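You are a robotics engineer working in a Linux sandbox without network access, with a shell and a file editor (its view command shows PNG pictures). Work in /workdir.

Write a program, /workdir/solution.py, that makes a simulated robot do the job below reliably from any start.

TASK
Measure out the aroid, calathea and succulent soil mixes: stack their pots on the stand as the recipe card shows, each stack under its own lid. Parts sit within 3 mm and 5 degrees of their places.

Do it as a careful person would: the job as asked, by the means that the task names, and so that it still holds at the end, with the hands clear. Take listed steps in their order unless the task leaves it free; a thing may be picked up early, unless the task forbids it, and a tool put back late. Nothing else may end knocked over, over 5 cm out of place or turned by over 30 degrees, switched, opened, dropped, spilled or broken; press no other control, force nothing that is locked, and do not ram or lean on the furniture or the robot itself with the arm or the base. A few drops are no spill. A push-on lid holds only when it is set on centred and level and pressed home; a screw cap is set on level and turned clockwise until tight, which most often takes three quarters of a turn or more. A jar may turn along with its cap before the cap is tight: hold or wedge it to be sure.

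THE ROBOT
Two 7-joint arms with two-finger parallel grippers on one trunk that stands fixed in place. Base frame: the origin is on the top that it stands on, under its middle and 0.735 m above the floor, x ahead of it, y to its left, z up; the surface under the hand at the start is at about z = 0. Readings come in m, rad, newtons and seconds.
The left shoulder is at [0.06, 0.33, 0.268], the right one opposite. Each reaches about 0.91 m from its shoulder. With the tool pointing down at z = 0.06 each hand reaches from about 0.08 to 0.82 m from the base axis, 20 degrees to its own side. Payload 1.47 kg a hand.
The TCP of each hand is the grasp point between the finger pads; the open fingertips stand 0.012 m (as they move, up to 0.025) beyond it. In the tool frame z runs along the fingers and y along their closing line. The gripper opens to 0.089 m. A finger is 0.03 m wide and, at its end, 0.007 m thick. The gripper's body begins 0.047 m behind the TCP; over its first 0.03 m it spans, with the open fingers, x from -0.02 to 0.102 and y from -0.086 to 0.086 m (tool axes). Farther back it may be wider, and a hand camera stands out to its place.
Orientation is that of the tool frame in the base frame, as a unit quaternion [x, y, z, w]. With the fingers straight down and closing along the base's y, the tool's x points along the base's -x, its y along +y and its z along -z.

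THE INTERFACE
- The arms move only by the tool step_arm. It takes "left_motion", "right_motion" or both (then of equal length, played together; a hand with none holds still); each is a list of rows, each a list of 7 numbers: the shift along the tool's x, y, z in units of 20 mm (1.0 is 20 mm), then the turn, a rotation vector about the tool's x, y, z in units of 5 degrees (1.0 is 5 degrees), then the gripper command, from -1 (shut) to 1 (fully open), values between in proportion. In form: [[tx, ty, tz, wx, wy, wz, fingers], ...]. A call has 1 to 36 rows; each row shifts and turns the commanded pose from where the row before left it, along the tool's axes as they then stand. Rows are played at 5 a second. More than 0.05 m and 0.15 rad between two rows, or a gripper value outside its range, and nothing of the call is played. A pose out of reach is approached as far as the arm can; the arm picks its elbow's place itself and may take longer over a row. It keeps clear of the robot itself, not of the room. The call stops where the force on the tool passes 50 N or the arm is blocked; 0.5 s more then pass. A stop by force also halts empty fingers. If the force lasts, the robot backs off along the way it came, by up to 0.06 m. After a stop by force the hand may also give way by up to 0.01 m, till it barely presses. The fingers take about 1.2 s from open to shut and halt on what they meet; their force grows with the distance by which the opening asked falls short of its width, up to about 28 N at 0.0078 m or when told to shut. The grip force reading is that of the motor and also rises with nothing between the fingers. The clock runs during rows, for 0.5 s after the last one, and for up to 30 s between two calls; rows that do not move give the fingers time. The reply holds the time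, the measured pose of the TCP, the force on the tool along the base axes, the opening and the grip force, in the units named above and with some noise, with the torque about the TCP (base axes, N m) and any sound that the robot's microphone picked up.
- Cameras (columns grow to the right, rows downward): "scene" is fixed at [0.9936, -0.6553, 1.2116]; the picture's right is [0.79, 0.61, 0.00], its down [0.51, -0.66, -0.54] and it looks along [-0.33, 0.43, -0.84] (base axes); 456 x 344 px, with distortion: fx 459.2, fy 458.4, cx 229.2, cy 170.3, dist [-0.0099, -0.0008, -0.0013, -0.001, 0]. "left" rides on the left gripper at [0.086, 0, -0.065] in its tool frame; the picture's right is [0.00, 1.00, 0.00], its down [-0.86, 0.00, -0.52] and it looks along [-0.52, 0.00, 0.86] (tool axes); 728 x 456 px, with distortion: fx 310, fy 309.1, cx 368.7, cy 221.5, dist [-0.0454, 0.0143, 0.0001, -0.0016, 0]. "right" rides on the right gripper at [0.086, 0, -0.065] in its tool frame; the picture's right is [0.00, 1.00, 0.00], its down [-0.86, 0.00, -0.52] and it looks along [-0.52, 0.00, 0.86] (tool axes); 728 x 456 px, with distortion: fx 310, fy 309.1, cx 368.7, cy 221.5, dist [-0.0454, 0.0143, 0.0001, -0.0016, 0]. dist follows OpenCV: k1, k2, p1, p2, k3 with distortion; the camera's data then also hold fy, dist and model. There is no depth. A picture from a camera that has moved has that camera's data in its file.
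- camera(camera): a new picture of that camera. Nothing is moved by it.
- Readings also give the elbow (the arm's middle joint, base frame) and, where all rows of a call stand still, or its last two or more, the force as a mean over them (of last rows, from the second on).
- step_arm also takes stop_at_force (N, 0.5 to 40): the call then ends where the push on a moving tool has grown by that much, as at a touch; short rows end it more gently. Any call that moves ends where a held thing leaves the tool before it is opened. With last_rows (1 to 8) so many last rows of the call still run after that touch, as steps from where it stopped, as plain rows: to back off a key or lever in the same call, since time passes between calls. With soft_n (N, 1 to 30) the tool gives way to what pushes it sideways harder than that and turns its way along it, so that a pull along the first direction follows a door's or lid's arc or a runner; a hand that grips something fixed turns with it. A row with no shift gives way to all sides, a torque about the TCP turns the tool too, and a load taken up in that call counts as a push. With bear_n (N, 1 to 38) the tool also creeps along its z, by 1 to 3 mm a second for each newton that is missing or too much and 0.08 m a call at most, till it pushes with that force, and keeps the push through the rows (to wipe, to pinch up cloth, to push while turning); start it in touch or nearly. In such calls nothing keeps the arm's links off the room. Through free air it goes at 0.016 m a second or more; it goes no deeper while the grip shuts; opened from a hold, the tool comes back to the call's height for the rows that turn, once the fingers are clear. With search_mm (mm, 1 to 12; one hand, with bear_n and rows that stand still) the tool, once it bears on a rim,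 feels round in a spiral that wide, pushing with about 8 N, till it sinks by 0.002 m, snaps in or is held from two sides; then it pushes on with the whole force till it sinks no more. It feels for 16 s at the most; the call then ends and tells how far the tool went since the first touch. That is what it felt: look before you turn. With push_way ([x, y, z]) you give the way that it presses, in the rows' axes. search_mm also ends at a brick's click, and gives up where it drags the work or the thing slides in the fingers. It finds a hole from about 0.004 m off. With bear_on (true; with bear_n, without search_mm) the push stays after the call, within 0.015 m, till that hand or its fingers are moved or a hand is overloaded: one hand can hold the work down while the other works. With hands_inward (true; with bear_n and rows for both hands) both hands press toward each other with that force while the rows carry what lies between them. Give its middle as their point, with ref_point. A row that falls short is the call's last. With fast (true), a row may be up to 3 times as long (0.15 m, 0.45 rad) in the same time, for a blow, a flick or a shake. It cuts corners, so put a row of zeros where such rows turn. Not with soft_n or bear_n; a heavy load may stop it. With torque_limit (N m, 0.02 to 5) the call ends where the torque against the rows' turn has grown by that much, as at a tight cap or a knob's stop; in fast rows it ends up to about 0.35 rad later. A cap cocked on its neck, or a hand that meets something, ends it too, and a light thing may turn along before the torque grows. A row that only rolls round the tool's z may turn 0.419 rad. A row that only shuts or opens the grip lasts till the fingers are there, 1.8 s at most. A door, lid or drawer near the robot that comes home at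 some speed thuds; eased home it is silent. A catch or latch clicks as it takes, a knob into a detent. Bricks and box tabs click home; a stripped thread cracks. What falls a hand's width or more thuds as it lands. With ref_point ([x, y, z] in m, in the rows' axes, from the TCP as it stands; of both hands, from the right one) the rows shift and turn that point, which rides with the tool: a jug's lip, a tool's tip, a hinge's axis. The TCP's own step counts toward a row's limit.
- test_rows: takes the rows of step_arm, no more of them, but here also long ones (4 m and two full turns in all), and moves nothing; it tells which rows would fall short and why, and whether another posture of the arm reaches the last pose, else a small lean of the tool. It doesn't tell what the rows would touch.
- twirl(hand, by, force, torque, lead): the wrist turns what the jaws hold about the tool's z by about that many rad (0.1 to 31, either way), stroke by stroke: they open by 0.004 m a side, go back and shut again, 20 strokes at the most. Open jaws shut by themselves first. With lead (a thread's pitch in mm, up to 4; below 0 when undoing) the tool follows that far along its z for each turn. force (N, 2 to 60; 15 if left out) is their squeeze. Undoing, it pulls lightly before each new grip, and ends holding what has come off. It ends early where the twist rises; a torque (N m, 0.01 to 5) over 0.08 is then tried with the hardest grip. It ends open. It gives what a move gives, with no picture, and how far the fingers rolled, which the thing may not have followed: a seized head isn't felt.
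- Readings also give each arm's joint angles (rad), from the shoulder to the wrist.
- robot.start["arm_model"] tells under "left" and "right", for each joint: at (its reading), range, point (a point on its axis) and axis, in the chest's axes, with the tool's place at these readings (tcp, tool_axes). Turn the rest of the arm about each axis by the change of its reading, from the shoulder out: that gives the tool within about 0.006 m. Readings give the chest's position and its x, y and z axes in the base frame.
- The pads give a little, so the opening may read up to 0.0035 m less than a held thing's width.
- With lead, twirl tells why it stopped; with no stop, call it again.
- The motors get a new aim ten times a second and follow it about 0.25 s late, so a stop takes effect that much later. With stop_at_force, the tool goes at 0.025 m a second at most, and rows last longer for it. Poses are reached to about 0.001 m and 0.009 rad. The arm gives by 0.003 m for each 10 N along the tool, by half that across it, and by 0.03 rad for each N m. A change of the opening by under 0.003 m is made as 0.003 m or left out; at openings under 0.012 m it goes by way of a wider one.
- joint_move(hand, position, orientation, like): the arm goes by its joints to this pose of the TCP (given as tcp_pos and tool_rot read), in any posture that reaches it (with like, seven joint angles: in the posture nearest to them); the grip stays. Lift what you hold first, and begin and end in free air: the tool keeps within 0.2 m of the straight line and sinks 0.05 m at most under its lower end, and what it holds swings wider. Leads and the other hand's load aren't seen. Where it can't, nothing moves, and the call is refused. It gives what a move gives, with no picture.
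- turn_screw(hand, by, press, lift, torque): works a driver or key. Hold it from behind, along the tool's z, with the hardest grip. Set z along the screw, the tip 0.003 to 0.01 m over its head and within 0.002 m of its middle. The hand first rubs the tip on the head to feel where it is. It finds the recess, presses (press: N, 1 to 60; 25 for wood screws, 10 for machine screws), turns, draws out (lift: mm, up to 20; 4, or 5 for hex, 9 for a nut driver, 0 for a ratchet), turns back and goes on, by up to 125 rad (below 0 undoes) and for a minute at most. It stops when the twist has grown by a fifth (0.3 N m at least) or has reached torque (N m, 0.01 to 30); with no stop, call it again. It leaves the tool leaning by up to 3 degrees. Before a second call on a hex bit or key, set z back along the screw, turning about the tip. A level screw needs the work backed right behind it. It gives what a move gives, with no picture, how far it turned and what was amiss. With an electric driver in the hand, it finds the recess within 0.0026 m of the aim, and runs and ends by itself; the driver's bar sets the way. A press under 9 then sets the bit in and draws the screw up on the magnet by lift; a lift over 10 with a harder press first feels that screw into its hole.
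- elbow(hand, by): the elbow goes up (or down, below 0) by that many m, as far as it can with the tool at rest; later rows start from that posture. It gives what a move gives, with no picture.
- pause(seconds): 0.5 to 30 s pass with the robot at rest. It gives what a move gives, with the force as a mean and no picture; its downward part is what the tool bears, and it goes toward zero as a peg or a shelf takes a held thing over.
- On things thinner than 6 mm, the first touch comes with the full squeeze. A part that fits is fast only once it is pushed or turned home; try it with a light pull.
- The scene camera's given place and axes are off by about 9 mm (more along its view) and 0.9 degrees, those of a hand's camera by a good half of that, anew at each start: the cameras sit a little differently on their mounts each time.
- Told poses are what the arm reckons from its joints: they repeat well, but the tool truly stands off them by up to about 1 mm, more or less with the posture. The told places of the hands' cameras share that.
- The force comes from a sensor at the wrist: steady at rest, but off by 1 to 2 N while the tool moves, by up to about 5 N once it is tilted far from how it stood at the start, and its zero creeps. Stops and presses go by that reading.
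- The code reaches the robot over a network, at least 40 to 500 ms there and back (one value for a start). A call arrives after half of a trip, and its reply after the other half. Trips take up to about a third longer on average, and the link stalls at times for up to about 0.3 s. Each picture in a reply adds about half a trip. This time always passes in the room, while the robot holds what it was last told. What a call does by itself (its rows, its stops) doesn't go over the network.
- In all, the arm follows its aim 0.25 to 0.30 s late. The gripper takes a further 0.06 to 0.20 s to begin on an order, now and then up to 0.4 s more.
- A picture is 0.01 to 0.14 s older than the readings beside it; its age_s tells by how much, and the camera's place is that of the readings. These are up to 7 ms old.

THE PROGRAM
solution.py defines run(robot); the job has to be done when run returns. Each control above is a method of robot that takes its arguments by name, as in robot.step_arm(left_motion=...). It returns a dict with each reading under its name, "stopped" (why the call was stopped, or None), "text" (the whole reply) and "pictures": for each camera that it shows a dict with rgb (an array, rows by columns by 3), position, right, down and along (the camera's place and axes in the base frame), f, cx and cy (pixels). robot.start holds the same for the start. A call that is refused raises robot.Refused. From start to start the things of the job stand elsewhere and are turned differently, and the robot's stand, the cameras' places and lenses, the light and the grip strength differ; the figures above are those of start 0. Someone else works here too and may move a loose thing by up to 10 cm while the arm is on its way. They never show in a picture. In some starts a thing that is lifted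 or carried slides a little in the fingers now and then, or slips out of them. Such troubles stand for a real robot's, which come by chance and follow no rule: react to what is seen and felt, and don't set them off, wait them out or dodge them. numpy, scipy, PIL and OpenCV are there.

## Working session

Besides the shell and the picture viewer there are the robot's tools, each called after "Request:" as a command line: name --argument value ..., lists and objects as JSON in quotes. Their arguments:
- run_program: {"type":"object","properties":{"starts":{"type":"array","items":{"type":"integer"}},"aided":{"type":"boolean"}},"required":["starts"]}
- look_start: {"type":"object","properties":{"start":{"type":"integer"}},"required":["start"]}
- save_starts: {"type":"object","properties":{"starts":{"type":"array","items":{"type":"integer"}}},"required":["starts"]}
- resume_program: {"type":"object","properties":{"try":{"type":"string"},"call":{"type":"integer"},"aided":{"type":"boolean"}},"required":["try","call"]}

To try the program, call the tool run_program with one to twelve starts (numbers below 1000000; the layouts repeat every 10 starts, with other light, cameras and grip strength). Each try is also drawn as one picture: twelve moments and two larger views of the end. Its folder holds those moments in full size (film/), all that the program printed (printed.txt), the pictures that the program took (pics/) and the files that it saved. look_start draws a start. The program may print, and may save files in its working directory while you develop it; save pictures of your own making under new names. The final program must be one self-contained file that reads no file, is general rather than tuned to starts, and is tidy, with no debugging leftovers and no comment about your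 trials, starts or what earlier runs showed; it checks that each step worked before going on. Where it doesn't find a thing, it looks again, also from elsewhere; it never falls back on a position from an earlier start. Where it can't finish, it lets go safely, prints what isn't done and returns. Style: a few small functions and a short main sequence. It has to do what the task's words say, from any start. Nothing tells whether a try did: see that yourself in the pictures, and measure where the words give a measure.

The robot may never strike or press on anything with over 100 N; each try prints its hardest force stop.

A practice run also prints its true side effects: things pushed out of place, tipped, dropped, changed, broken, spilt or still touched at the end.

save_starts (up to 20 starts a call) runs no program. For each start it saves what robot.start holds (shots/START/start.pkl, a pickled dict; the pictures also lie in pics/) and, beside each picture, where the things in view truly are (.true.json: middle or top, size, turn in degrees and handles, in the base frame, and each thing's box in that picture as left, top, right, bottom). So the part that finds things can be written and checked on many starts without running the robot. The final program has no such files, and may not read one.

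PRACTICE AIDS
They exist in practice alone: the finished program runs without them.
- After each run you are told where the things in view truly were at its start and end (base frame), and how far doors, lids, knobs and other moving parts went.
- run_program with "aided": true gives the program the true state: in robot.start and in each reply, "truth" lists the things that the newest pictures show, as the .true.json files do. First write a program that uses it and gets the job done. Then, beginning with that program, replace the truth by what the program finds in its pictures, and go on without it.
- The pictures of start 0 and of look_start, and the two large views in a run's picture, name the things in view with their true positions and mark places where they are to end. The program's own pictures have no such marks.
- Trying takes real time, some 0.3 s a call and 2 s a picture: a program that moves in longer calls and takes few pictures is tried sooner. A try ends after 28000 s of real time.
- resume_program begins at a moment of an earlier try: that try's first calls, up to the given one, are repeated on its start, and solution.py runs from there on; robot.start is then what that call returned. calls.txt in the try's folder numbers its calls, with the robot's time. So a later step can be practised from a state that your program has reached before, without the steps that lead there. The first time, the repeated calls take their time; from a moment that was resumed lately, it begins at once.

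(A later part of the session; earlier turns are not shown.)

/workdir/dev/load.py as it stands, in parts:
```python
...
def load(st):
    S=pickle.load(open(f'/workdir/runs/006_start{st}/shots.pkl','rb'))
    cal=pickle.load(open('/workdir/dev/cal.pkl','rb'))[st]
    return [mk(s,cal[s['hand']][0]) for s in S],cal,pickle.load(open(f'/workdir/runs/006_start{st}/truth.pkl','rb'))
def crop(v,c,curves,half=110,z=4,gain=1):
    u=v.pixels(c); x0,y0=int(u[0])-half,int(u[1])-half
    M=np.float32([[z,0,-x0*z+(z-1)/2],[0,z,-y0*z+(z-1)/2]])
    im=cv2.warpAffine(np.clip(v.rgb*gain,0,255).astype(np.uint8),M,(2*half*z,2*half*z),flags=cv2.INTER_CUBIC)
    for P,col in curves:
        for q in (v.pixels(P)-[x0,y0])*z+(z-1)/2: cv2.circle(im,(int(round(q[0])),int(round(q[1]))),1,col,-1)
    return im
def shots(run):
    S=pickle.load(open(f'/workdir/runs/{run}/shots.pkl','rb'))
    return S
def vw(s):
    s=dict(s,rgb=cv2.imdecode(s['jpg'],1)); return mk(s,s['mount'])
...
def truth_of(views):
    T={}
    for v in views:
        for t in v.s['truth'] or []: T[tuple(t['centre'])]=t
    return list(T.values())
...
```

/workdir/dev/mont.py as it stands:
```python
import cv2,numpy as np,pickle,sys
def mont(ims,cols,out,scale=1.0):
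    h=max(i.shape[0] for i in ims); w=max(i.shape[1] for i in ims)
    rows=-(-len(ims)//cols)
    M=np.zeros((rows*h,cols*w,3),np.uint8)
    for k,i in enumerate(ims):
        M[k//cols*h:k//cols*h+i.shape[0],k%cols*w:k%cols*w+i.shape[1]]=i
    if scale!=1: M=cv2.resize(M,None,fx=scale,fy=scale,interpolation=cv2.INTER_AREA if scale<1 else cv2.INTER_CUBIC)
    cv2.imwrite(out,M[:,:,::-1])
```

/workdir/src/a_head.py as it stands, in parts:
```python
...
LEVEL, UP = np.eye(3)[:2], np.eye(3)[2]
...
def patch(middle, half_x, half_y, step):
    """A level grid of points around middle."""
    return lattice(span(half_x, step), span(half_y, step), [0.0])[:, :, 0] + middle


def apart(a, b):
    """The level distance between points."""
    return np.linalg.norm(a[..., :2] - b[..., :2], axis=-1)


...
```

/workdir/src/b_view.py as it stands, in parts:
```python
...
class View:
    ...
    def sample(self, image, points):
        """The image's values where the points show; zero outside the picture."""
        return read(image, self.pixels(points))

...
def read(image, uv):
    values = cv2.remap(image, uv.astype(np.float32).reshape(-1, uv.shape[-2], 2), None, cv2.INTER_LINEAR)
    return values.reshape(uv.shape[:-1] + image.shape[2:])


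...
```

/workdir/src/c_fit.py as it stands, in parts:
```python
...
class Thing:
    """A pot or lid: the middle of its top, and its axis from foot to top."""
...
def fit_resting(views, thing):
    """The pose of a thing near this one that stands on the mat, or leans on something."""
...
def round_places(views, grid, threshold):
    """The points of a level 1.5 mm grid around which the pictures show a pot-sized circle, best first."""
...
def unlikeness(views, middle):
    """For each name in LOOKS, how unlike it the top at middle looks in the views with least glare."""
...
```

Request:
run_program --starts '[91,93,95]' --aided true

```text
start 91: the program ran to its end; ended at 1716 s after 614 calls; force stops 0; side effects: none; picture: runs/015_start91/film.png
truly, at the start (base frame, m): coco coir pot middle [0.527, -0.18, 0.027], turned -11.0 degrees; orchid bark pot middle [0.377, 0.321, 0.027], turned 36.0 degrees; perlite pot middle [0.508, 0.438, 0.027], turned -36.0 degrees; orchid bark pot middle [0.623, -0.275, 0.027], turned 24.0 degrees; charcoal pot middle [0.527, 0.086, 0.027], turned -12.0 degrees; aroid lid middle [0.36, 0.414, 0.019], turned -129.0 degrees; coco coir pot middle [0.537, -0.282, 0.027], turned 9.0 degrees; coco coir pot middle [0.62, 0.213, 0.027], turned 167.0 degrees; orchid bark pot middle [0.596, -0.384, 0.027], turned 91.0 degrees; coco coir pot middle [0.495, 0.319, 0.027], turned 90.0 degrees; perlite pot middle [0.56, -0.107, 0.027], turned 89.0 degrees; calathea lid middle [0.634, -0.052, 0.019], turned -18.0 degrees; grit pot middle [0.633, 0.395, 0.027], turned 35.0 degrees; coco coir pot middle [0.633, 0.086, 0.027], turned -2.0 degrees; grit pot middle [0.382, -0.238, 0.027], turned -14.0 degrees; perlite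 pot middle [0.384, -0.381, 0.027], turned -139.0 degrees
truly, at the end (base frame, m): coco coir pot middle [0.527, -0.18, 0.027], turned -11.0 degrees; orchid bark pot middle [0.57, 0.315, 0.027], turned 16.0 degrees; perlite pot middle [0.508, 0.438, 0.027], turned -36.0 degrees; orchid bark pot middle [0.623, -0.275, 0.027], turned 24.0 degrees; charcoal pot middle [0.498, 0.16, 0.035], turned 171.0 degrees; aroid lid middle [0.36, 0.414, 0.019], turned -129.0 degrees; coco coir pot middle [0.537, -0.282, 0.027], turned 9.0 degrees; coco coir pot middle [0.62, 0.213, 0.027], turned 167.0 degrees; orchid bark pot middle [0.567, -0.391, 0.027], turned -21.0 degrees; coco coir pot middle [0.497, 0.321, 0.027], turned 91.0 degrees; perlite pot middle [0.56, -0.107, 0.027], turned 89.0 degrees; calathea lid middle [0.634, -0.052, 0.019], turned -18.0 degrees; grit pot middle [0.633, 0.395, 0.027], turned 35.0 degrees; coco coir pot middle [0.633, 0.086, 0.027], turned -2.0 degrees; grit pot middle [0.382, -0.238, 0.027], turned -14.0 degrees; perlite pot middle [0.384, -0.381, 0.027], turned -139.0 degrees
Setback: test mischief done.
Setback: a fallen part had to be stood up.
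Setback: a finger met something beside the part.
Setback: a finger met something beside the part.
Setback: a finger met something beside the part.
Setback: a finger met something beside the part.
Setback: a fallen part had to be stood up.
Setback: a finger met something beside the part.
Setback: a finger met something beside the part.
Setback: a finger met something beside the part.
Setback: a finger met something beside the part.
Setback: a finger met something beside the part.
Not done: coir for aroid, coir for calathea, grit for succulent, bark for aroid, coir for calathea, coir for succulent, perlite for aroid, bark for calathea, grit for succulent, bark for aroid, coir for calathea, perlite for succulent, charcoal for aroid, perlite for calathea, aroid for aroid, calathea for calathea, succulent for succulent.

start 93: the program ran to its end; ended at 1976 s after 770 calls; force stops 0; side effects: mixes calathea lid on the floor; picture: runs/015_start93/film.png
truly, at the start (base frame, m): coco coir pot middle [0.635, -0.254, 0.027], turned 180.0 degrees; orchid bark pot middle [0.49, 0.261, 0.027], turned -30.0 degrees; perlite pot middle [0.633, 0.311, 0.027], turned 13.0 degrees; orchid bark pot middle [0.539, -0.274, 0.027], turned -95.0 degrees; charcoal pot middle [0.629, 0.08, 0.027], turned 104.0 degrees; aroid lid middle [0.503, 0.42, 0.019], turned 17.0 degrees; coco coir pot middle [0.342, -0.368, 0.027], turned 7.0 degrees; coco coir pot middle [0.357, 0.322, 0.027], turned 90.0 degrees; orchid bark pot middle [0.374, -0.203, 0.027], turned -12.0 degrees; coco coir pot middle [0.389, 0.22, 0.027], turned -109.0 degrees; perlite pot middle [0.477, -0.174, 0.027], turned -128.0 degrees; calathea lid middle [0.527, 0.115, 0.019], turned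 65.0 degrees; grit pot middle [0.616, 0.401, 0.027], turned 22.0 degrees; coco coir pot middle [0.59, 0.229, 0.027], turned -170.0 degrees; grit pot middle [0.598, -0.386, 0.027], turned -163.0 degrees; perlite pot middle [0.57, -0.109, 0.027], turned 87.0 degrees
truly, at the end (base frame, m): coco coir pot middle [0.471, -0.305, 0.027], turned -144.0 degrees; orchid bark pot middle [0.498, 0.26, 0.027], turned -31.0 degrees; perlite pot middle [0.526, 0.205, 0.027], turned 48.0 degrees; orchid bark pot middle [0.541, -0.276, 0.027], turned -96.0 degrees; charcoal pot middle [0.635, 0.078, 0.027], turned 103.0 degrees; aroid lid middle [0.512, 0.419, 0.019], turned 16.0 degrees; coco coir pot middle [0.343, -0.367, 0.027], turned 6.0 degrees; coco coir pot middle [0.365, 0.322, 0.027], turned 90.0 degrees; orchid bark pot middle [0.377, -0.203, 0.027], turned -12.0 degrees; coco coir pot middle [0.4, -0.077, 0.051], turned 145.0 degrees; perlite pot middle [0.48, -0.175, 0.027], turned -129.0 degrees; calathea lid middle [0.943, 0.228, -0.725], turned -10.0 degrees; grit pot middle [0.484, 0.096, 0.037], turned 7.0 degrees; coco coir pot middle [0.48, -0.007, 0.035], turned -108.0 degrees; grit pot middle [0.605, -0.331, 0.027], turned -161.0 degrees; perlite pot middle [0.574, -0.111, 0.027], turned 87.0 degrees
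Setback: test mischief done.
Setback: stopped in row 28 (left hand): the arm was blocked (upper arm on something outside); the commanded pose is now the measured one.
Setback: stopped in row 5 (left hand): the arm was blocked (upper arm on something outside); the commanded pose is now the measured one.
Setback: stopped in row 4 (left hand): the arm was blocked (upper arm on something outside); the commanded pose is now the measured one.
Setback: stopped in row 4 (left hand): the arm was blocked (upper arm on something outside); the commanded pose is now the measured one.
Setback: stopped in row 5 (left hand): the arm was blocked (upper arm on something outside); the commanded pose is now the measured one.
Setback: stopped in row 5 (left hand): the arm was blocked (upper arm on something outside); the commanded pose is now the measured one.
Setback: stopped in row 6 (left hand): the arm was blocked (upper arm on something outside); the commanded pose is now the measured one.
Setback: stopped in row 6 (left hand): the arm was blocked (upper arm on something outside); the commanded pose is now the measured one.
Setback: the left arm could not take its rest posture.
Setback: stopped in row 7 (left hand): the arm was blocked; the commanded pose is now the measured one.
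Setback: a fallen part had to be stood up.
Setback: a finger met something beside the part.
Setback: a fallen part had to be stood up.
Setback: the grit was not on its stack.
Setback: a fallen part had to be stood up.
Setback: the coir did not go into its seat.
Setback: a fallen part had to be stood up.
Setback: the coir was not on its stack.
Not done: coir for calathea, grit for succulent, bark for aroid, coir for calathea, coir for succulent, perlite for aroid, bark for calathea, grit for succulent, bark for aroid, coir for calathea, perlite for succulent, charcoal for aroid, perlite for calathea, aroid for aroid, calathea for calathea, succulent for succulent.

start 95: the program ran to its end; ended at 1630 s after 687 calls; force stops 0; side effects: none; picture: runs/015_start95/film.png
truly, at the start (base frame, m): coco coir pot middle [0.435, -0.291, 0.027], turned -151.0 degrees; orchid bark pot middle [0.611, 0.083, 0.027], turned -167.0 degrees; perlite pot middle [0.555, 0.305, 0.027], turned 80.0 degrees; orchid bark pot middle [0.617, -0.248, 0.027], turned -12.0 degrees; charcoal pot middle [0.513, 0.092, 0.027], turned -141.0 degrees; aroid lid middle [0.45, 0.442, 0.019], turned -137.0 degrees; coco coir pot middle [0.339, -0.368, 0.027], turned 88.0 degrees; coco coir pot middle [0.338, 0.307, 0.027], turned 140.0 degrees; orchid bark pot middle [0.569, -0.368, 0.027], turned -129.0 degrees; coco coir pot middle [0.389, 0.22, 0.027], turned -109.0 degrees; perlite pot middle [0.483, -0.19, 0.027], turned -72.0 degrees; calathea lid middle [0.555, -0.004, 0.019], turned -168.0 degrees; grit pot middle [0.593, 0.392, 0.027], turned -78.0 degrees; coco coir pot middle [0.449, 0.341, 0.027], turned -50.0 degrees; grit pot middle [0.576, -0.129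, 0.027], turned -64.0 degrees; perlite pot middle [0.318, -0.281, 0.024], turned -30.0 degrees
truly, at the end (base frame, m): coco coir pot middle [0.435, -0.291, 0.027], turned -151.0 degrees; orchid bark pot middle [0.611, 0.083, 0.027], turned -167.0 degrees; perlite pot middle [0.555, 0.305, 0.027], turned 80.0 degrees; orchid bark pot middle [0.62, -0.251, 0.027], turned -11.0 degrees; charcoal pot middle [0.522, 0.098, 0.027], turned -141.0 degrees; aroid lid middle [0.45, 0.442, 0.019], turned -137.0 degrees; coco coir pot middle [0.339, -0.368, 0.027], turned 88.0 degrees; coco coir pot middle [0.338, 0.307, 0.027], turned 140.0 degrees; orchid bark pot middle [0.57, -0.369, 0.027], turned -130.0 degrees; coco coir pot middle [0.51, 0.037, 0.035], turned 97.0 degrees; perlite pot middle [0.483, -0.19, 0.027], turned -72.0 degrees; calathea lid middle [0.555, -0.004, 0.019], turned -168.0 degrees; grit pot middle [0.401, 0.107, 0.051], turned -54.0 degrees; coco coir pot middle [0.402, -0.077, 0.051], turned -109.0 degrees; grit pot middle [0.547, -0.23, 0.027], turned 123.0 degrees; perlite pot middle [0.318, -0.281, 0.024], turned -30.0 degrees
Setback: test mischief done.
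Setback: a fallen part had to be stood up.
Setback: a fallen part had to be stood up.
Setback: a fallen part had to be stood up.
Setback: the coir was not on its stack.
Setback: a finger met something beside the part.
Setback: a finger met something beside the part.
Setback: a finger met something beside the part.
Setback: a finger met something beside the part.
Setback: a finger met something beside the part.
Setback: a finger met something beside the part.
Setback: a finger met something beside the part.
Not done: coir for calathea, bark for aroid, coir for calathea, coir for succulent, perlite for aroid, bark for calathea, grit for succulent, bark for aroid, coir for calathea, perlite for succulent, charcoal for aroid, perlite for calathea, aroid for aroid, calathea for calathea, succulent for succulent.
```

```bash
cd /workdir; show(){ awk '/survey ->/{print; next} /^        /{ if ($0 ~ /part top/) print; next} {print}' runs/$1/log.txt | grep -v "see_held\|truth-held\| carry \|find_stand\|find_recipe" | sed 's/; the commanded pose.*one//'; }; show 015_start93 | sed -n '/pic 50/,$p' | cut -c1-150 | head -95
```

```text
 152   384    survey -> pic 50
        part top[469.2 199.9  34. ] tilt90 s0.48
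        part top[525.1 347.6  32.2] tilt90 s0.46
        part top[ 565.  -427.1   33.2] tilt90 s0.39
 152   384 pick left part top[469.2 199.9  34. ] tilt90 s0.48 pic 50
 154   419    refit -> part top[470.3 199.9  32.8] tilt90 s0.55
 156   422    refit -> part top[470.2 200.2  33.6] tilt90 s0.49
 159   430    pick -> yaw 293 op 51.6 j1 0.70 held foot[-21.5   0.   10.1] pitch89.7 s0.49
 159   430 set_down left
 160   437 STOP left stopped in row 28 (left hand): the arm was blocked (upper arm on something outside); the commanded pose is now [586.4 173.6  89.9
 160   437 SETBACK in set_down stopped in row 28 (left hand): the arm was blocked (upper arm on something outside) pic 52
 161   438 set_down left
 162   440 STOP left stopped in row 5 (left hand): the arm was blocked (upper arm on something outside); the commanded pose is now  [588.8 173.   91.3
 162   440 SETBACK in set_down stopped in row 5 (left hand): the arm was blocked (upper arm on something outside) pic 52
 163   442 set_down left
 164   444 STOP left stopped in row 4 (left hand): the arm was blocked (upper arm on something outside); the commanded pose is now  [591.  174.   92.5
 164   444 SETBACK in set_down stopped in row 4 (left hand): the arm was blocked (upper arm on something outside) pic 52
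 165   445 set_down left
 166   447 STOP left stopped in row 4 (left hand): the arm was blocked (upper arm on something outside); the commanded pose is now  [591.7 174.3  93.3
 166   447 SETBACK in set_down stopped in row 4 (left hand): the arm was blocked (upper arm on something outside) pic 52
 167   449 STOP left stopped in row 5 (left hand): the arm was blocked (upper arm on something outside); the commanded pose is now  [588.5 181.8 108.8
 167   449 SETBACK in survey stopped in row 5 (left hand): the arm was blocked (upper arm on something outside) pic 52
 168   450 set_down left
 169   452 STOP left stopped in row 5 (left hand): the arm was blocked (upper arm on something outside); the commanded pose is now  [590.7 173.8  96.7
 169   452 SETBACK in set_down stopped in row 5 (left hand): the arm was blocked (upper arm on something outside) pic 52
 170   454 set_down left
 171   456 STOP left stopped in row 6 (left hand): the arm was blocked (upper arm on something outside); the commanded pose is now  [592.4 174.6  90.5
 171   456 SETBACK in set_down stopped in row 6 (left hand): the arm was blocked (upper arm on something outside) pic 52
 172   458 set_down left
 173   460 STOP left stopped in row 6 (left hand): the arm was blocked (upper arm on something outside); the commanded pose is now  [592.2 171.2  82.5
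 173   460 SETBACK in set_down stopped in row 6 (left hand): the arm was blocked (upper arm on something outside) pic 52
 174   464 SETBACK in survey the left arm could not take its rest posture pic 52
 175   466 set_down left
 177   472 STOP left stopped in row 8 (left hand): the arm was blocked (upper arm on something outside); the commanded pose is now  [592.8 172.4  66.6
 177   472    feel True tcp-goal [ 0.8  0.7 46.3] F [ 0.2 -1.2 -0.1] foot z 43.3
 178   474 STOP left stopped in row 7 (left hand): the arm was blocked [550.9 185.3  99.6] 0.0516
 178   474 SETBACK in set_down stopped in row 7 (left hand): the arm was blocked pic 52
 179   476 set_down left
 181   484    feel True tcp-goal [ 0.3  0.6 22.5] F [ 0.1 -0.8  0.8] foot z 19.5
 217   570    survey -> pic 66
        part top[531.9 346.   32.2] tilt90 s0.46
        part top[ 565.6 -428.9   33.1] tilt90 s0.39
        part top[290.5 247.9  40.7] tilt10 s0.21
 217   570 pick left part top[531.9 346.   32.2] tilt90 s0.46 pic 66
 219   606    refit -> part top[532.8 346.   31.8] tilt90 s0.56
 221   609    refit -> part top[532.9 346.6  33. ] tilt90 s0.49
 224   617    pick -> yaw 292 op 51.6 j1 0.58 held foot[-22.2   0.    8.6] pitch89.5 s0.49
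 224   617 set_down left
 226   630    feel True tcp-goal [ 0.6  0.  23.4] F [-0.1 -1.4  0. ] foot z 20.4
 262   716    survey -> pic 82
        part top[ 565.5 -428.7   33.2] tilt90 s0.41
        part top[277.4 249.6  87. ] tilt0 s0.29
 262   716 pick right part top[ 565.5 -428.7   33.2] tilt90 s0.41 pic 82
 264   749    refit -> part top[ 564.9 -427.7   33.1] tilt90 s0.43
 266   752    refit -> part top[ 565.  -428.    33.5] tilt90 s0.38
 268   757    feel True tcp-goal [ 0.1  0.1 21.1] F [-0.1 -0.1  0.7] 
 268   757 SETBACK in pick a finger met something beside the part pic 84
 306   843    survey -> pic 98
        part top[ 565.6 -428.8   33.3] tilt90 s0.37
        part top[291.  247.1  41. ] tilt23 s0.19
 306   843 pick right part top[ 565.6 -428.8   33.3] tilt90 s0.37 pic 98
 308   876    refit -> part top[ 564.6 -427.8   32.6] tilt90 s0.42
 310   879    refit -> part top[ 565.1 -428.2   33.9] tilt90 s0.38
 313   887    pick -> yaw -195 op 51.3 j1 0.47 held foot[-21.8   0.    9.2] pitch89.7 s0.38
 313   887 set_down right
 315   897    feel True tcp-goal [ 0.1 -0.3 23.5] F [0.6 0.2 1. ] foot z 20.5
 357   992    survey -> pic 114
        part top[292.1 246.   45. ] tilt0 s0.21
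 357   992 pick left coir top[597.9 228.4  45. ] tilt0 s0.55 pic 114
 359  1026    refit -> coir top[598.4 231.4  39.7] tilt15 s0.58
 361  1030    refit -> coir top[599. 229.  45.] tilt0 s0.45
 364  1037    pick -> yaw 180 op 51.6 j1 0.66 held foot[ 0.1  0.  31. ] pitch-0.3 s0.55
 368  1045 insert [401.4 -76.1  33. ]
 375  1058    feel True tcp-goal [-0.3  0.2 14.3] F [-0.2 -1.1  0.7] foot z 39.3
 379  1064    feel True tcp-goal [ 0.8 -0.3 13.2] F [ 1.  -0.8  0.6] foot z 38.2
 383  1071    feel True tcp-goal [-0.4 -0.3 14.2] F [-0.3 -0.8  0.7] foot z 39.2
 390  1081    feel True tcp-goal [ 0.5  0.5 14.3] F [ 0.  -0.9  0.6] foot z 39.3
 395  1089    feel True tcp-goal [-0.   0.2 14.2] F [-0.1 -1.2  0.7] foot z 39.2
 402  1100    feel True tcp-goal [-0.3 -0.2 14.1] F [ 0.1 -0.6  0.5] foot z 39.1
 406  1106    feel True tcp-goal [ 0.9  0.2 13.2] F [ 1.3 -0.8  0.7] foot z 38.2
 413  1118    feel True tcp-goal [0.4 0.3 8.2] F [-0.3 -0.8  0.9] foot z 33.2
 413  1118    insert -> True
 419  1128    check_stack -> n=0 
 421  1135 pick left coir top[519.9 366.2  45. ] tilt0 s0.49 pic 128
 423  1139    refit -> coir top[519.9 368.3  45. ] tilt0 s0.50
 425  1142    refit -> coir top[520.1 367.4  45. ] tilt0 s0.48
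 429  1151    pick -> yaw 105 op 51.9 j1 0.74 held foot[ 0.4  0.  30.4] pitch-0.2 s0.51
 433  1161 insert [401.4 -76.1  33. ]
 440  1174    feel True tcp-goal [ 0.1 -0.1  8.6] F [-0.2 -0.6  0.9] foot z 33.6
 440  1174    insert -> True
 446  1184    check_stack -> n=1 coir top[400.9 -76.9  69. ] tilt0 s0.48 off [-0.4  0. ]
 448  1193 pick left grit top[623.6 398.6  45. ] tilt0 s0.45 pic 135
 450  1196    refit -> grit top[624.8 399.8  45. ] tilt0 s0.47
 452  1199    refit -> grit top[624.8 399.8  45. ] tilt0 s0.47
 455  1207    pick -> yaw 180 op 51.9 j1 0.44 held foot[ 0.2 -0.  31.1] pitch0.0 s0.48
```

View /workdir/runs/015_start93/film.png

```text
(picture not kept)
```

```bash
cd /workdir; sed -n '/^ 364 /,/^ 446 /p' runs/015_start93/log.txt | cut -c1-120 | grep -v "see_held" | head -32;  sed -n '/^ 455 /,$p' runs/015_start93/log.txt | grep -v "see_held\|truth-held\|^        [a-oq-z]\|^        pe\|refit" | cut -c1-130 | head -50; cat > dev/b9.py <<'E'
exec(open('/workdir/dev/load.py').read())
S=shots('015_start93')
idx=[i for i,s in enumerate(S) if 'check_stack' in s['tag']]
mont([cv2.imdecode(S[i]['jpg'],1) for i in idx[:8]],2,'/workdir/v/a.png',0.6)
E
python3 dev/b9.py
```

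```text
 364  1037    pick -> yaw 180 op 51.6 j1 0.66 held foot[ 0.1  0.  31. ] pitch-0.3 s0.55
 365  1037       truth-held [ 0.7  1.1 -0. ] tilt 0
 365  1037 carry [610.  155.2 510.  -76.9]
 368  1045       truth-held [ 0.6  0.6 -0.7] tilt 0
 368  1045 insert [401.4 -76.1  33. ]
 370  1048       truth-held [ 0.9  0.7 -0. ] tilt 0
 375  1058    feel True tcp-goal [-0.3  0.2 14.3] F [-0.2 -1.1  0.7] foot z 39.3
 377  1059       truth-held [0.1 1.2 0.3] tilt 0
 379  1064    feel True tcp-goal [ 0.8 -0.3 13.2] F [ 1.  -0.8  0.6] foot z 38.2
 381  1066       truth-held [0.2 0.8 0.1] tilt 0
 383  1071    feel True tcp-goal [-0.4 -0.3 14.2] F [-0.3 -0.8  0.7] foot z 39.2
 385  1072       truth-held [0.3 0.7 0.1] tilt 1
 390  1081    feel True tcp-goal [ 0.5  0.5 14.3] F [ 0.  -0.9  0.6] foot z 39.3
 392  1083       truth-held [1.  0.6 0.3] tilt 0
 395  1089    feel True tcp-goal [-0.   0.2 14.2] F [-0.1 -1.2  0.7] foot z 39.2
 397  1091       truth-held [1.  0.1 0.3] tilt 0
 402  1100    feel True tcp-goal [-0.3 -0.2 14.1] F [ 0.1 -0.6  0.5] foot z 39.1
 404  1101       truth-held [1.  0.5 0.3] tilt 0
 406  1106    feel True tcp-goal [ 0.9  0.2 13.2] F [ 1.3 -0.8  0.7] foot z 38.2
 408  1108       truth-held [ 0.3  0.8 -0.7] tilt 1
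 413  1118    feel True tcp-goal [0.4 0.3 8.2] F [-0.3 -0.8  0.9] foot z 33.2
 413  1118    insert -> True
 419  1128    check_stack -> n=0 
 421  1135 pick left coir top[519.9 366.2  45. ] tilt0 s0.49 pic 128
 423  1139    refit -> coir top[519.9 368.3  45. ] tilt0 s0.50
 425  1142    refit -> coir top[520.1 367.4  45. ] tilt0 s0.48
 429  1151    pick -> yaw 105 op 51.9 j1 0.74 held foot[ 0.4  0.  30.4] pitch-0.2 s0.51
 430  1151       truth-held [ 0.5 -0.1 -0. ] tilt 0
 430  1151 carry [610.  175.2 510.  -76.9]
 433  1161       truth-held [-1.2 -0.3  0.4] tilt 0
 433  1161 insert [401.4 -76.1  33. ]
 435  1164       truth-held [-1.6  0.5  0.3] tilt 0
 455  1207    pick -> yaw 180 op 51.9 j1 0.44 held foot[ 0.2 -0.  31.1] pitch0.0 s0.48
 456  1207 carry [590.  175.2 510.  107.3]
 461  1221 SOUND ['heard: thud, thud']
 465  1224 TESTSLIP 0.55 grit [401.3 107.4  33. ] opening 0.0
 472  1237 SETBACK in check_stack the grit was not on its stack pic 142
 506  1319    survey -> pic 156
        part top[347.3 -77.7  69.2] tilt1 s0.50
 506  1319 pick right part top[347.3 -77.7  69.2] tilt1 s0.50 pic 156
 513  1364    pick -> yaw -180 op 51.6 j1 0.88 held foot[ 0.1  0.  30.9] pitch-0.3 s0.53
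 513  1364 set_down right
 515  1374    feel True tcp-goal [ 0.4  0.4 12.9] F [0.1 0.6 0.1] foot z 9.9
 551  1459    survey -> pic 172
        part top[290.1 248.3  40.3] tilt9 s0.20
 551  1459 pick right coir top[528.7 -24.2  45. ] tilt0 s0.53 pic 172
 558  1504    pick -> yaw -195 op 51.6 j1 0.86 held foot[ 0.2  0.  30.6] pitch0.0 s0.61
 559  1504 carry [510.   15.2 510.   15.2]
 562  1511 insert [401.3  15.2  33. ]
 566  1519    feel True tcp-goal [ 0.5  0.5 14.4] F [-0.6  0.3  0. ] foot z 39.4
 573  1530    feel True tcp-goal [ 0.2  0.1 14.6] F [-0.5  0.5  0. ] foot z 39.6
 577  1536    feel True tcp-goal [ 0.2  0.3 14.3] F [-0.2  0.5 -0.1] foot z 39.3
 581  1542    feel True tcp-goal [ 0.3  0.3 14.3] F [-0.3  0.6 -0.1] foot z 39.3
 588  1553    feel True tcp-goal [-0.1  0.3 14.1] F [-0.5  0.5  0. ] foot z 39.1
 593  1561    feel True tcp-goal [ 0.6 -0.1 14.4] F [-0.5  0.6 -0.3] foot z 39.4
 598  1569    feel True tcp-goal [ 0.5  0.2 14.3] F [-0.4  0.3  0.2] foot z 39.3
 605  1580    feel True tcp-goal [ 0.8 -0.2 14.5] F [-0.2  0.6 -0.1] foot z 39.5
 610  1587    feel True tcp-goal [ 0.6  0.6 14.1] F [-0.4  0.7 -0.1] foot z 39.1
 614  1594    feel True tcp-goal [ 0.4 -0.3 14.4] F [-0.2  0.8 -0.1] foot z 39.4
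 621  1604    feel True tcp-goal [-0.   0.3 14.1] F [-0.7  1.   0.1] foot z 39.1
 625  1610    feel True tcp-goal [ 0.4  0.5 14.2] F [-0.4  0.1  0.2] foot z 39.2
 631  1620    feel True tcp-goal [ 0.4  0.4 14.2] F [-0.7  0.4  0. ] foot z 39.2
 636  1628    feel True tcp-goal [-0.   0.2 14.2] F [-0.6  0.4  0.4] foot z 39.2
 643  1638    feel True tcp-goal [-0.3  1.  14.2] F [-0.8  0.5 -0.1] foot z 39.2
 647  1644    feel True tcp-goal [ 0.7  0.1 14.5] F [-0.4  0.4  0.2] foot z 39.5
 651  1651    feel True tcp-goal [ 0.3  0.3 14.3] F [-0.6  0.4  0. ] foot z 39.3
 652  1652 SETBACK in insert the coir did not go into its seat pic 193
 656  1659 set_down right
 658  1668    feel True tcp-goal [-0.2  0.6 11.8] F [0.  0.9 0. ] foot z 8.8
 698  1761    survey -> pic 207
        part top[ 528.  -367.3   44.6] tilt1 s0.52
        part top[276.9 249.5  86.2] tilt2 s0.28
 698  1761 pick right part top[ 528.  -367.3   44.6] tilt1 s0.52 pic 207
 705  1804    pick -> yaw -150 op 51.9 j1 0.70 held foot[ 0.3  0.  31. ] pitch1.2 s0.45
 705  1804 set_down right
 707  1812    feel True tcp-goal [ 0.8 -0.  27.4] F [-0.7  0.4 -0.6] foot z 24.4
 743  1895    survey -> pic 223
        part top[343.6 -77.1  29. ] tilt0 s0.36
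        part top[291.3 247.5  41. ] tilt23 s0.19
 743  1895 pick left coir top[529.3  15.6  45. ] tilt0 s0.55 pic 223
 750  1940    pick -> yaw 165 op 51.6 j1 0.89 held foot[ 0.3 -0.  31.8] pitch-0.2 s0.66
 751  1940 carry [510.   15.2 510.   15.2]
```

View /workdir/v/a.png

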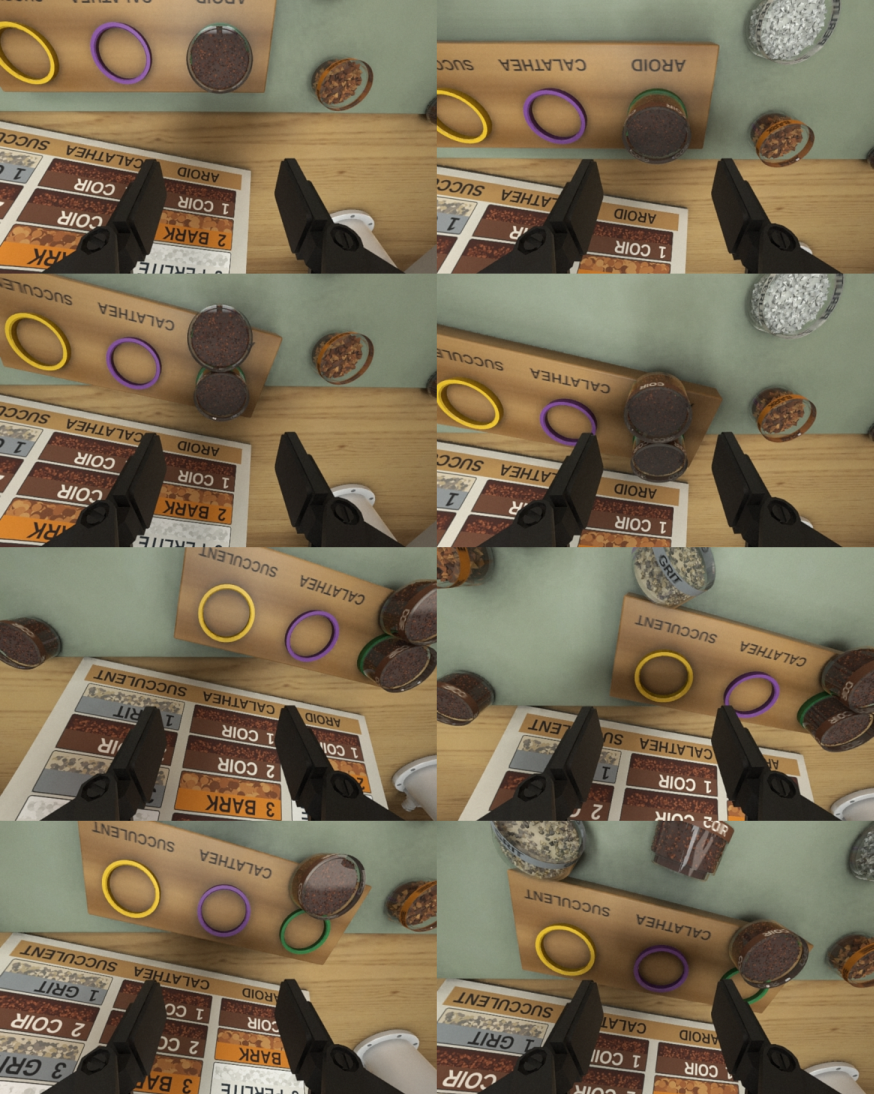

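```bash
cd /workdir; cat > dev/b9.py <<'E'
exec(open('/workdir/dev/load.py').read())
S=shots('015_start93'); mounts={s['hand']:s['mount'] for s in S}
V=[vw(dict(S[i],mount=mounts[S[i]['hand']])) for i in range(193,207)]
P=round_places(V,patch(np.array([0.45,0,0.036]),.21,.6,.0015),0.095); p=P[apart(P,np.array([.528,-.367])).argmin()]
W=[v for v in V if v.sample(v.clear,p[None])>0.5]
print(p,{k:round(float(v),2) for k,v in unlikeness(W,p).items()})
print([t for t in truth_of(V) if apart(np.array(t['centre']),p)<0.03])
for lid in (0,1):
    f=fit_resting(W,Thing(bool(lid),p,UP)); print(lid,f.top*1000,f.tilt,f.score)
mont([crop(v,p,[],half=50,z=2) for v in W],7,'/workdir/v/a.png')
E
python3 dev/b9.py
```

```text
[ 0.53 -0.37  0.04] {'coir': 2.97, 'bark': 2.77, 'perlite': 3.08, 'grit': 2.09, 'charcoal': 2.79, 'aroid': 2.04, 'calathea': 1.68, 'succulent': 2.46}
[{'name': 'coco coir pot', 'centre': [0.528, -0.367, 0.027], 'size': [0.052, 0.052, 0.036], 'yaw': -114.0, 'tilt': 0, 'foot_top_z': [0.009, 0.045]}]
0 [ 528.   -366.82   45.  ] 0.0 0.4854580884625169
1 [ 527.7  -367.58   27.8 ] 28.568160250495453 0.4084227076210528
```

View /workdir/v/a.png

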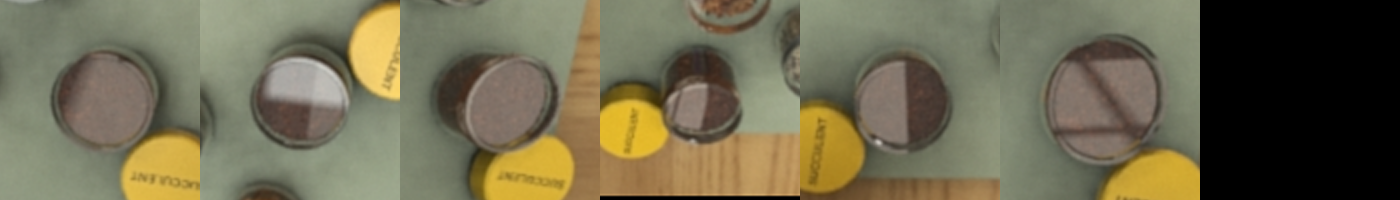

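```bash
cd /workdir; ls; ls src dev keep; wc -l src/*; cat dev/build.sh
```

```text
__pycache__
dev
keep
pics
runs
shots
solution.py
src
start0
v
dev:
b1.py
b10.py
b2.py
b3.py
b4.py
b5.py
b6.py
b7.py
b7_013_start70.pkl
b7_013_start75.pkl
b8.py
b9.py
base.py
base2.py
build.sh
c_010_start40.pkl
c_010_start41.pkl
c_010_start42.pkl
c_010_start43.pkl
c_010_start44.pkl
c_010_start45.pkl
cal.pkl
cal0.pkl
cands.py
cstat.py
e2.py
e3.py
e4.py
e5.py
e6.py
ends.py
feat.pkl
kin.py
load.py
mont.py
route.py
summ.sh
t1.py
t10.py
t11.py
t12.py
t2.py
t3.py
t4.py
t5.py
t6.py
t7.py
t8.py
t9.py
v1.py
vis0.py
x_drop.py
x_fall.py

keep:
src_012
src_013

src:
a_head.py
b_view.py
c_fit.py
d_card.py
e_arm.py
f_table.py
g_job.py
z_dev.py
   63 src/a_head.py
  138 src/b_view.py
  152 src/c_fit.py
   57 src/d_card.py
  126 src/e_arm.py
  154 src/f_table.py
  282 src/g_job.py
   64 src/z_dev.py
 1036 total
#!/bin/bash
cd /workdir
if [ "$1" = final ]; then cat src/[a-y]_*.py > solution.py; else cat src/[a-z]_*.py > solution.py; fi
python3 -m py_compile solution.py && wc -l solution.py
```

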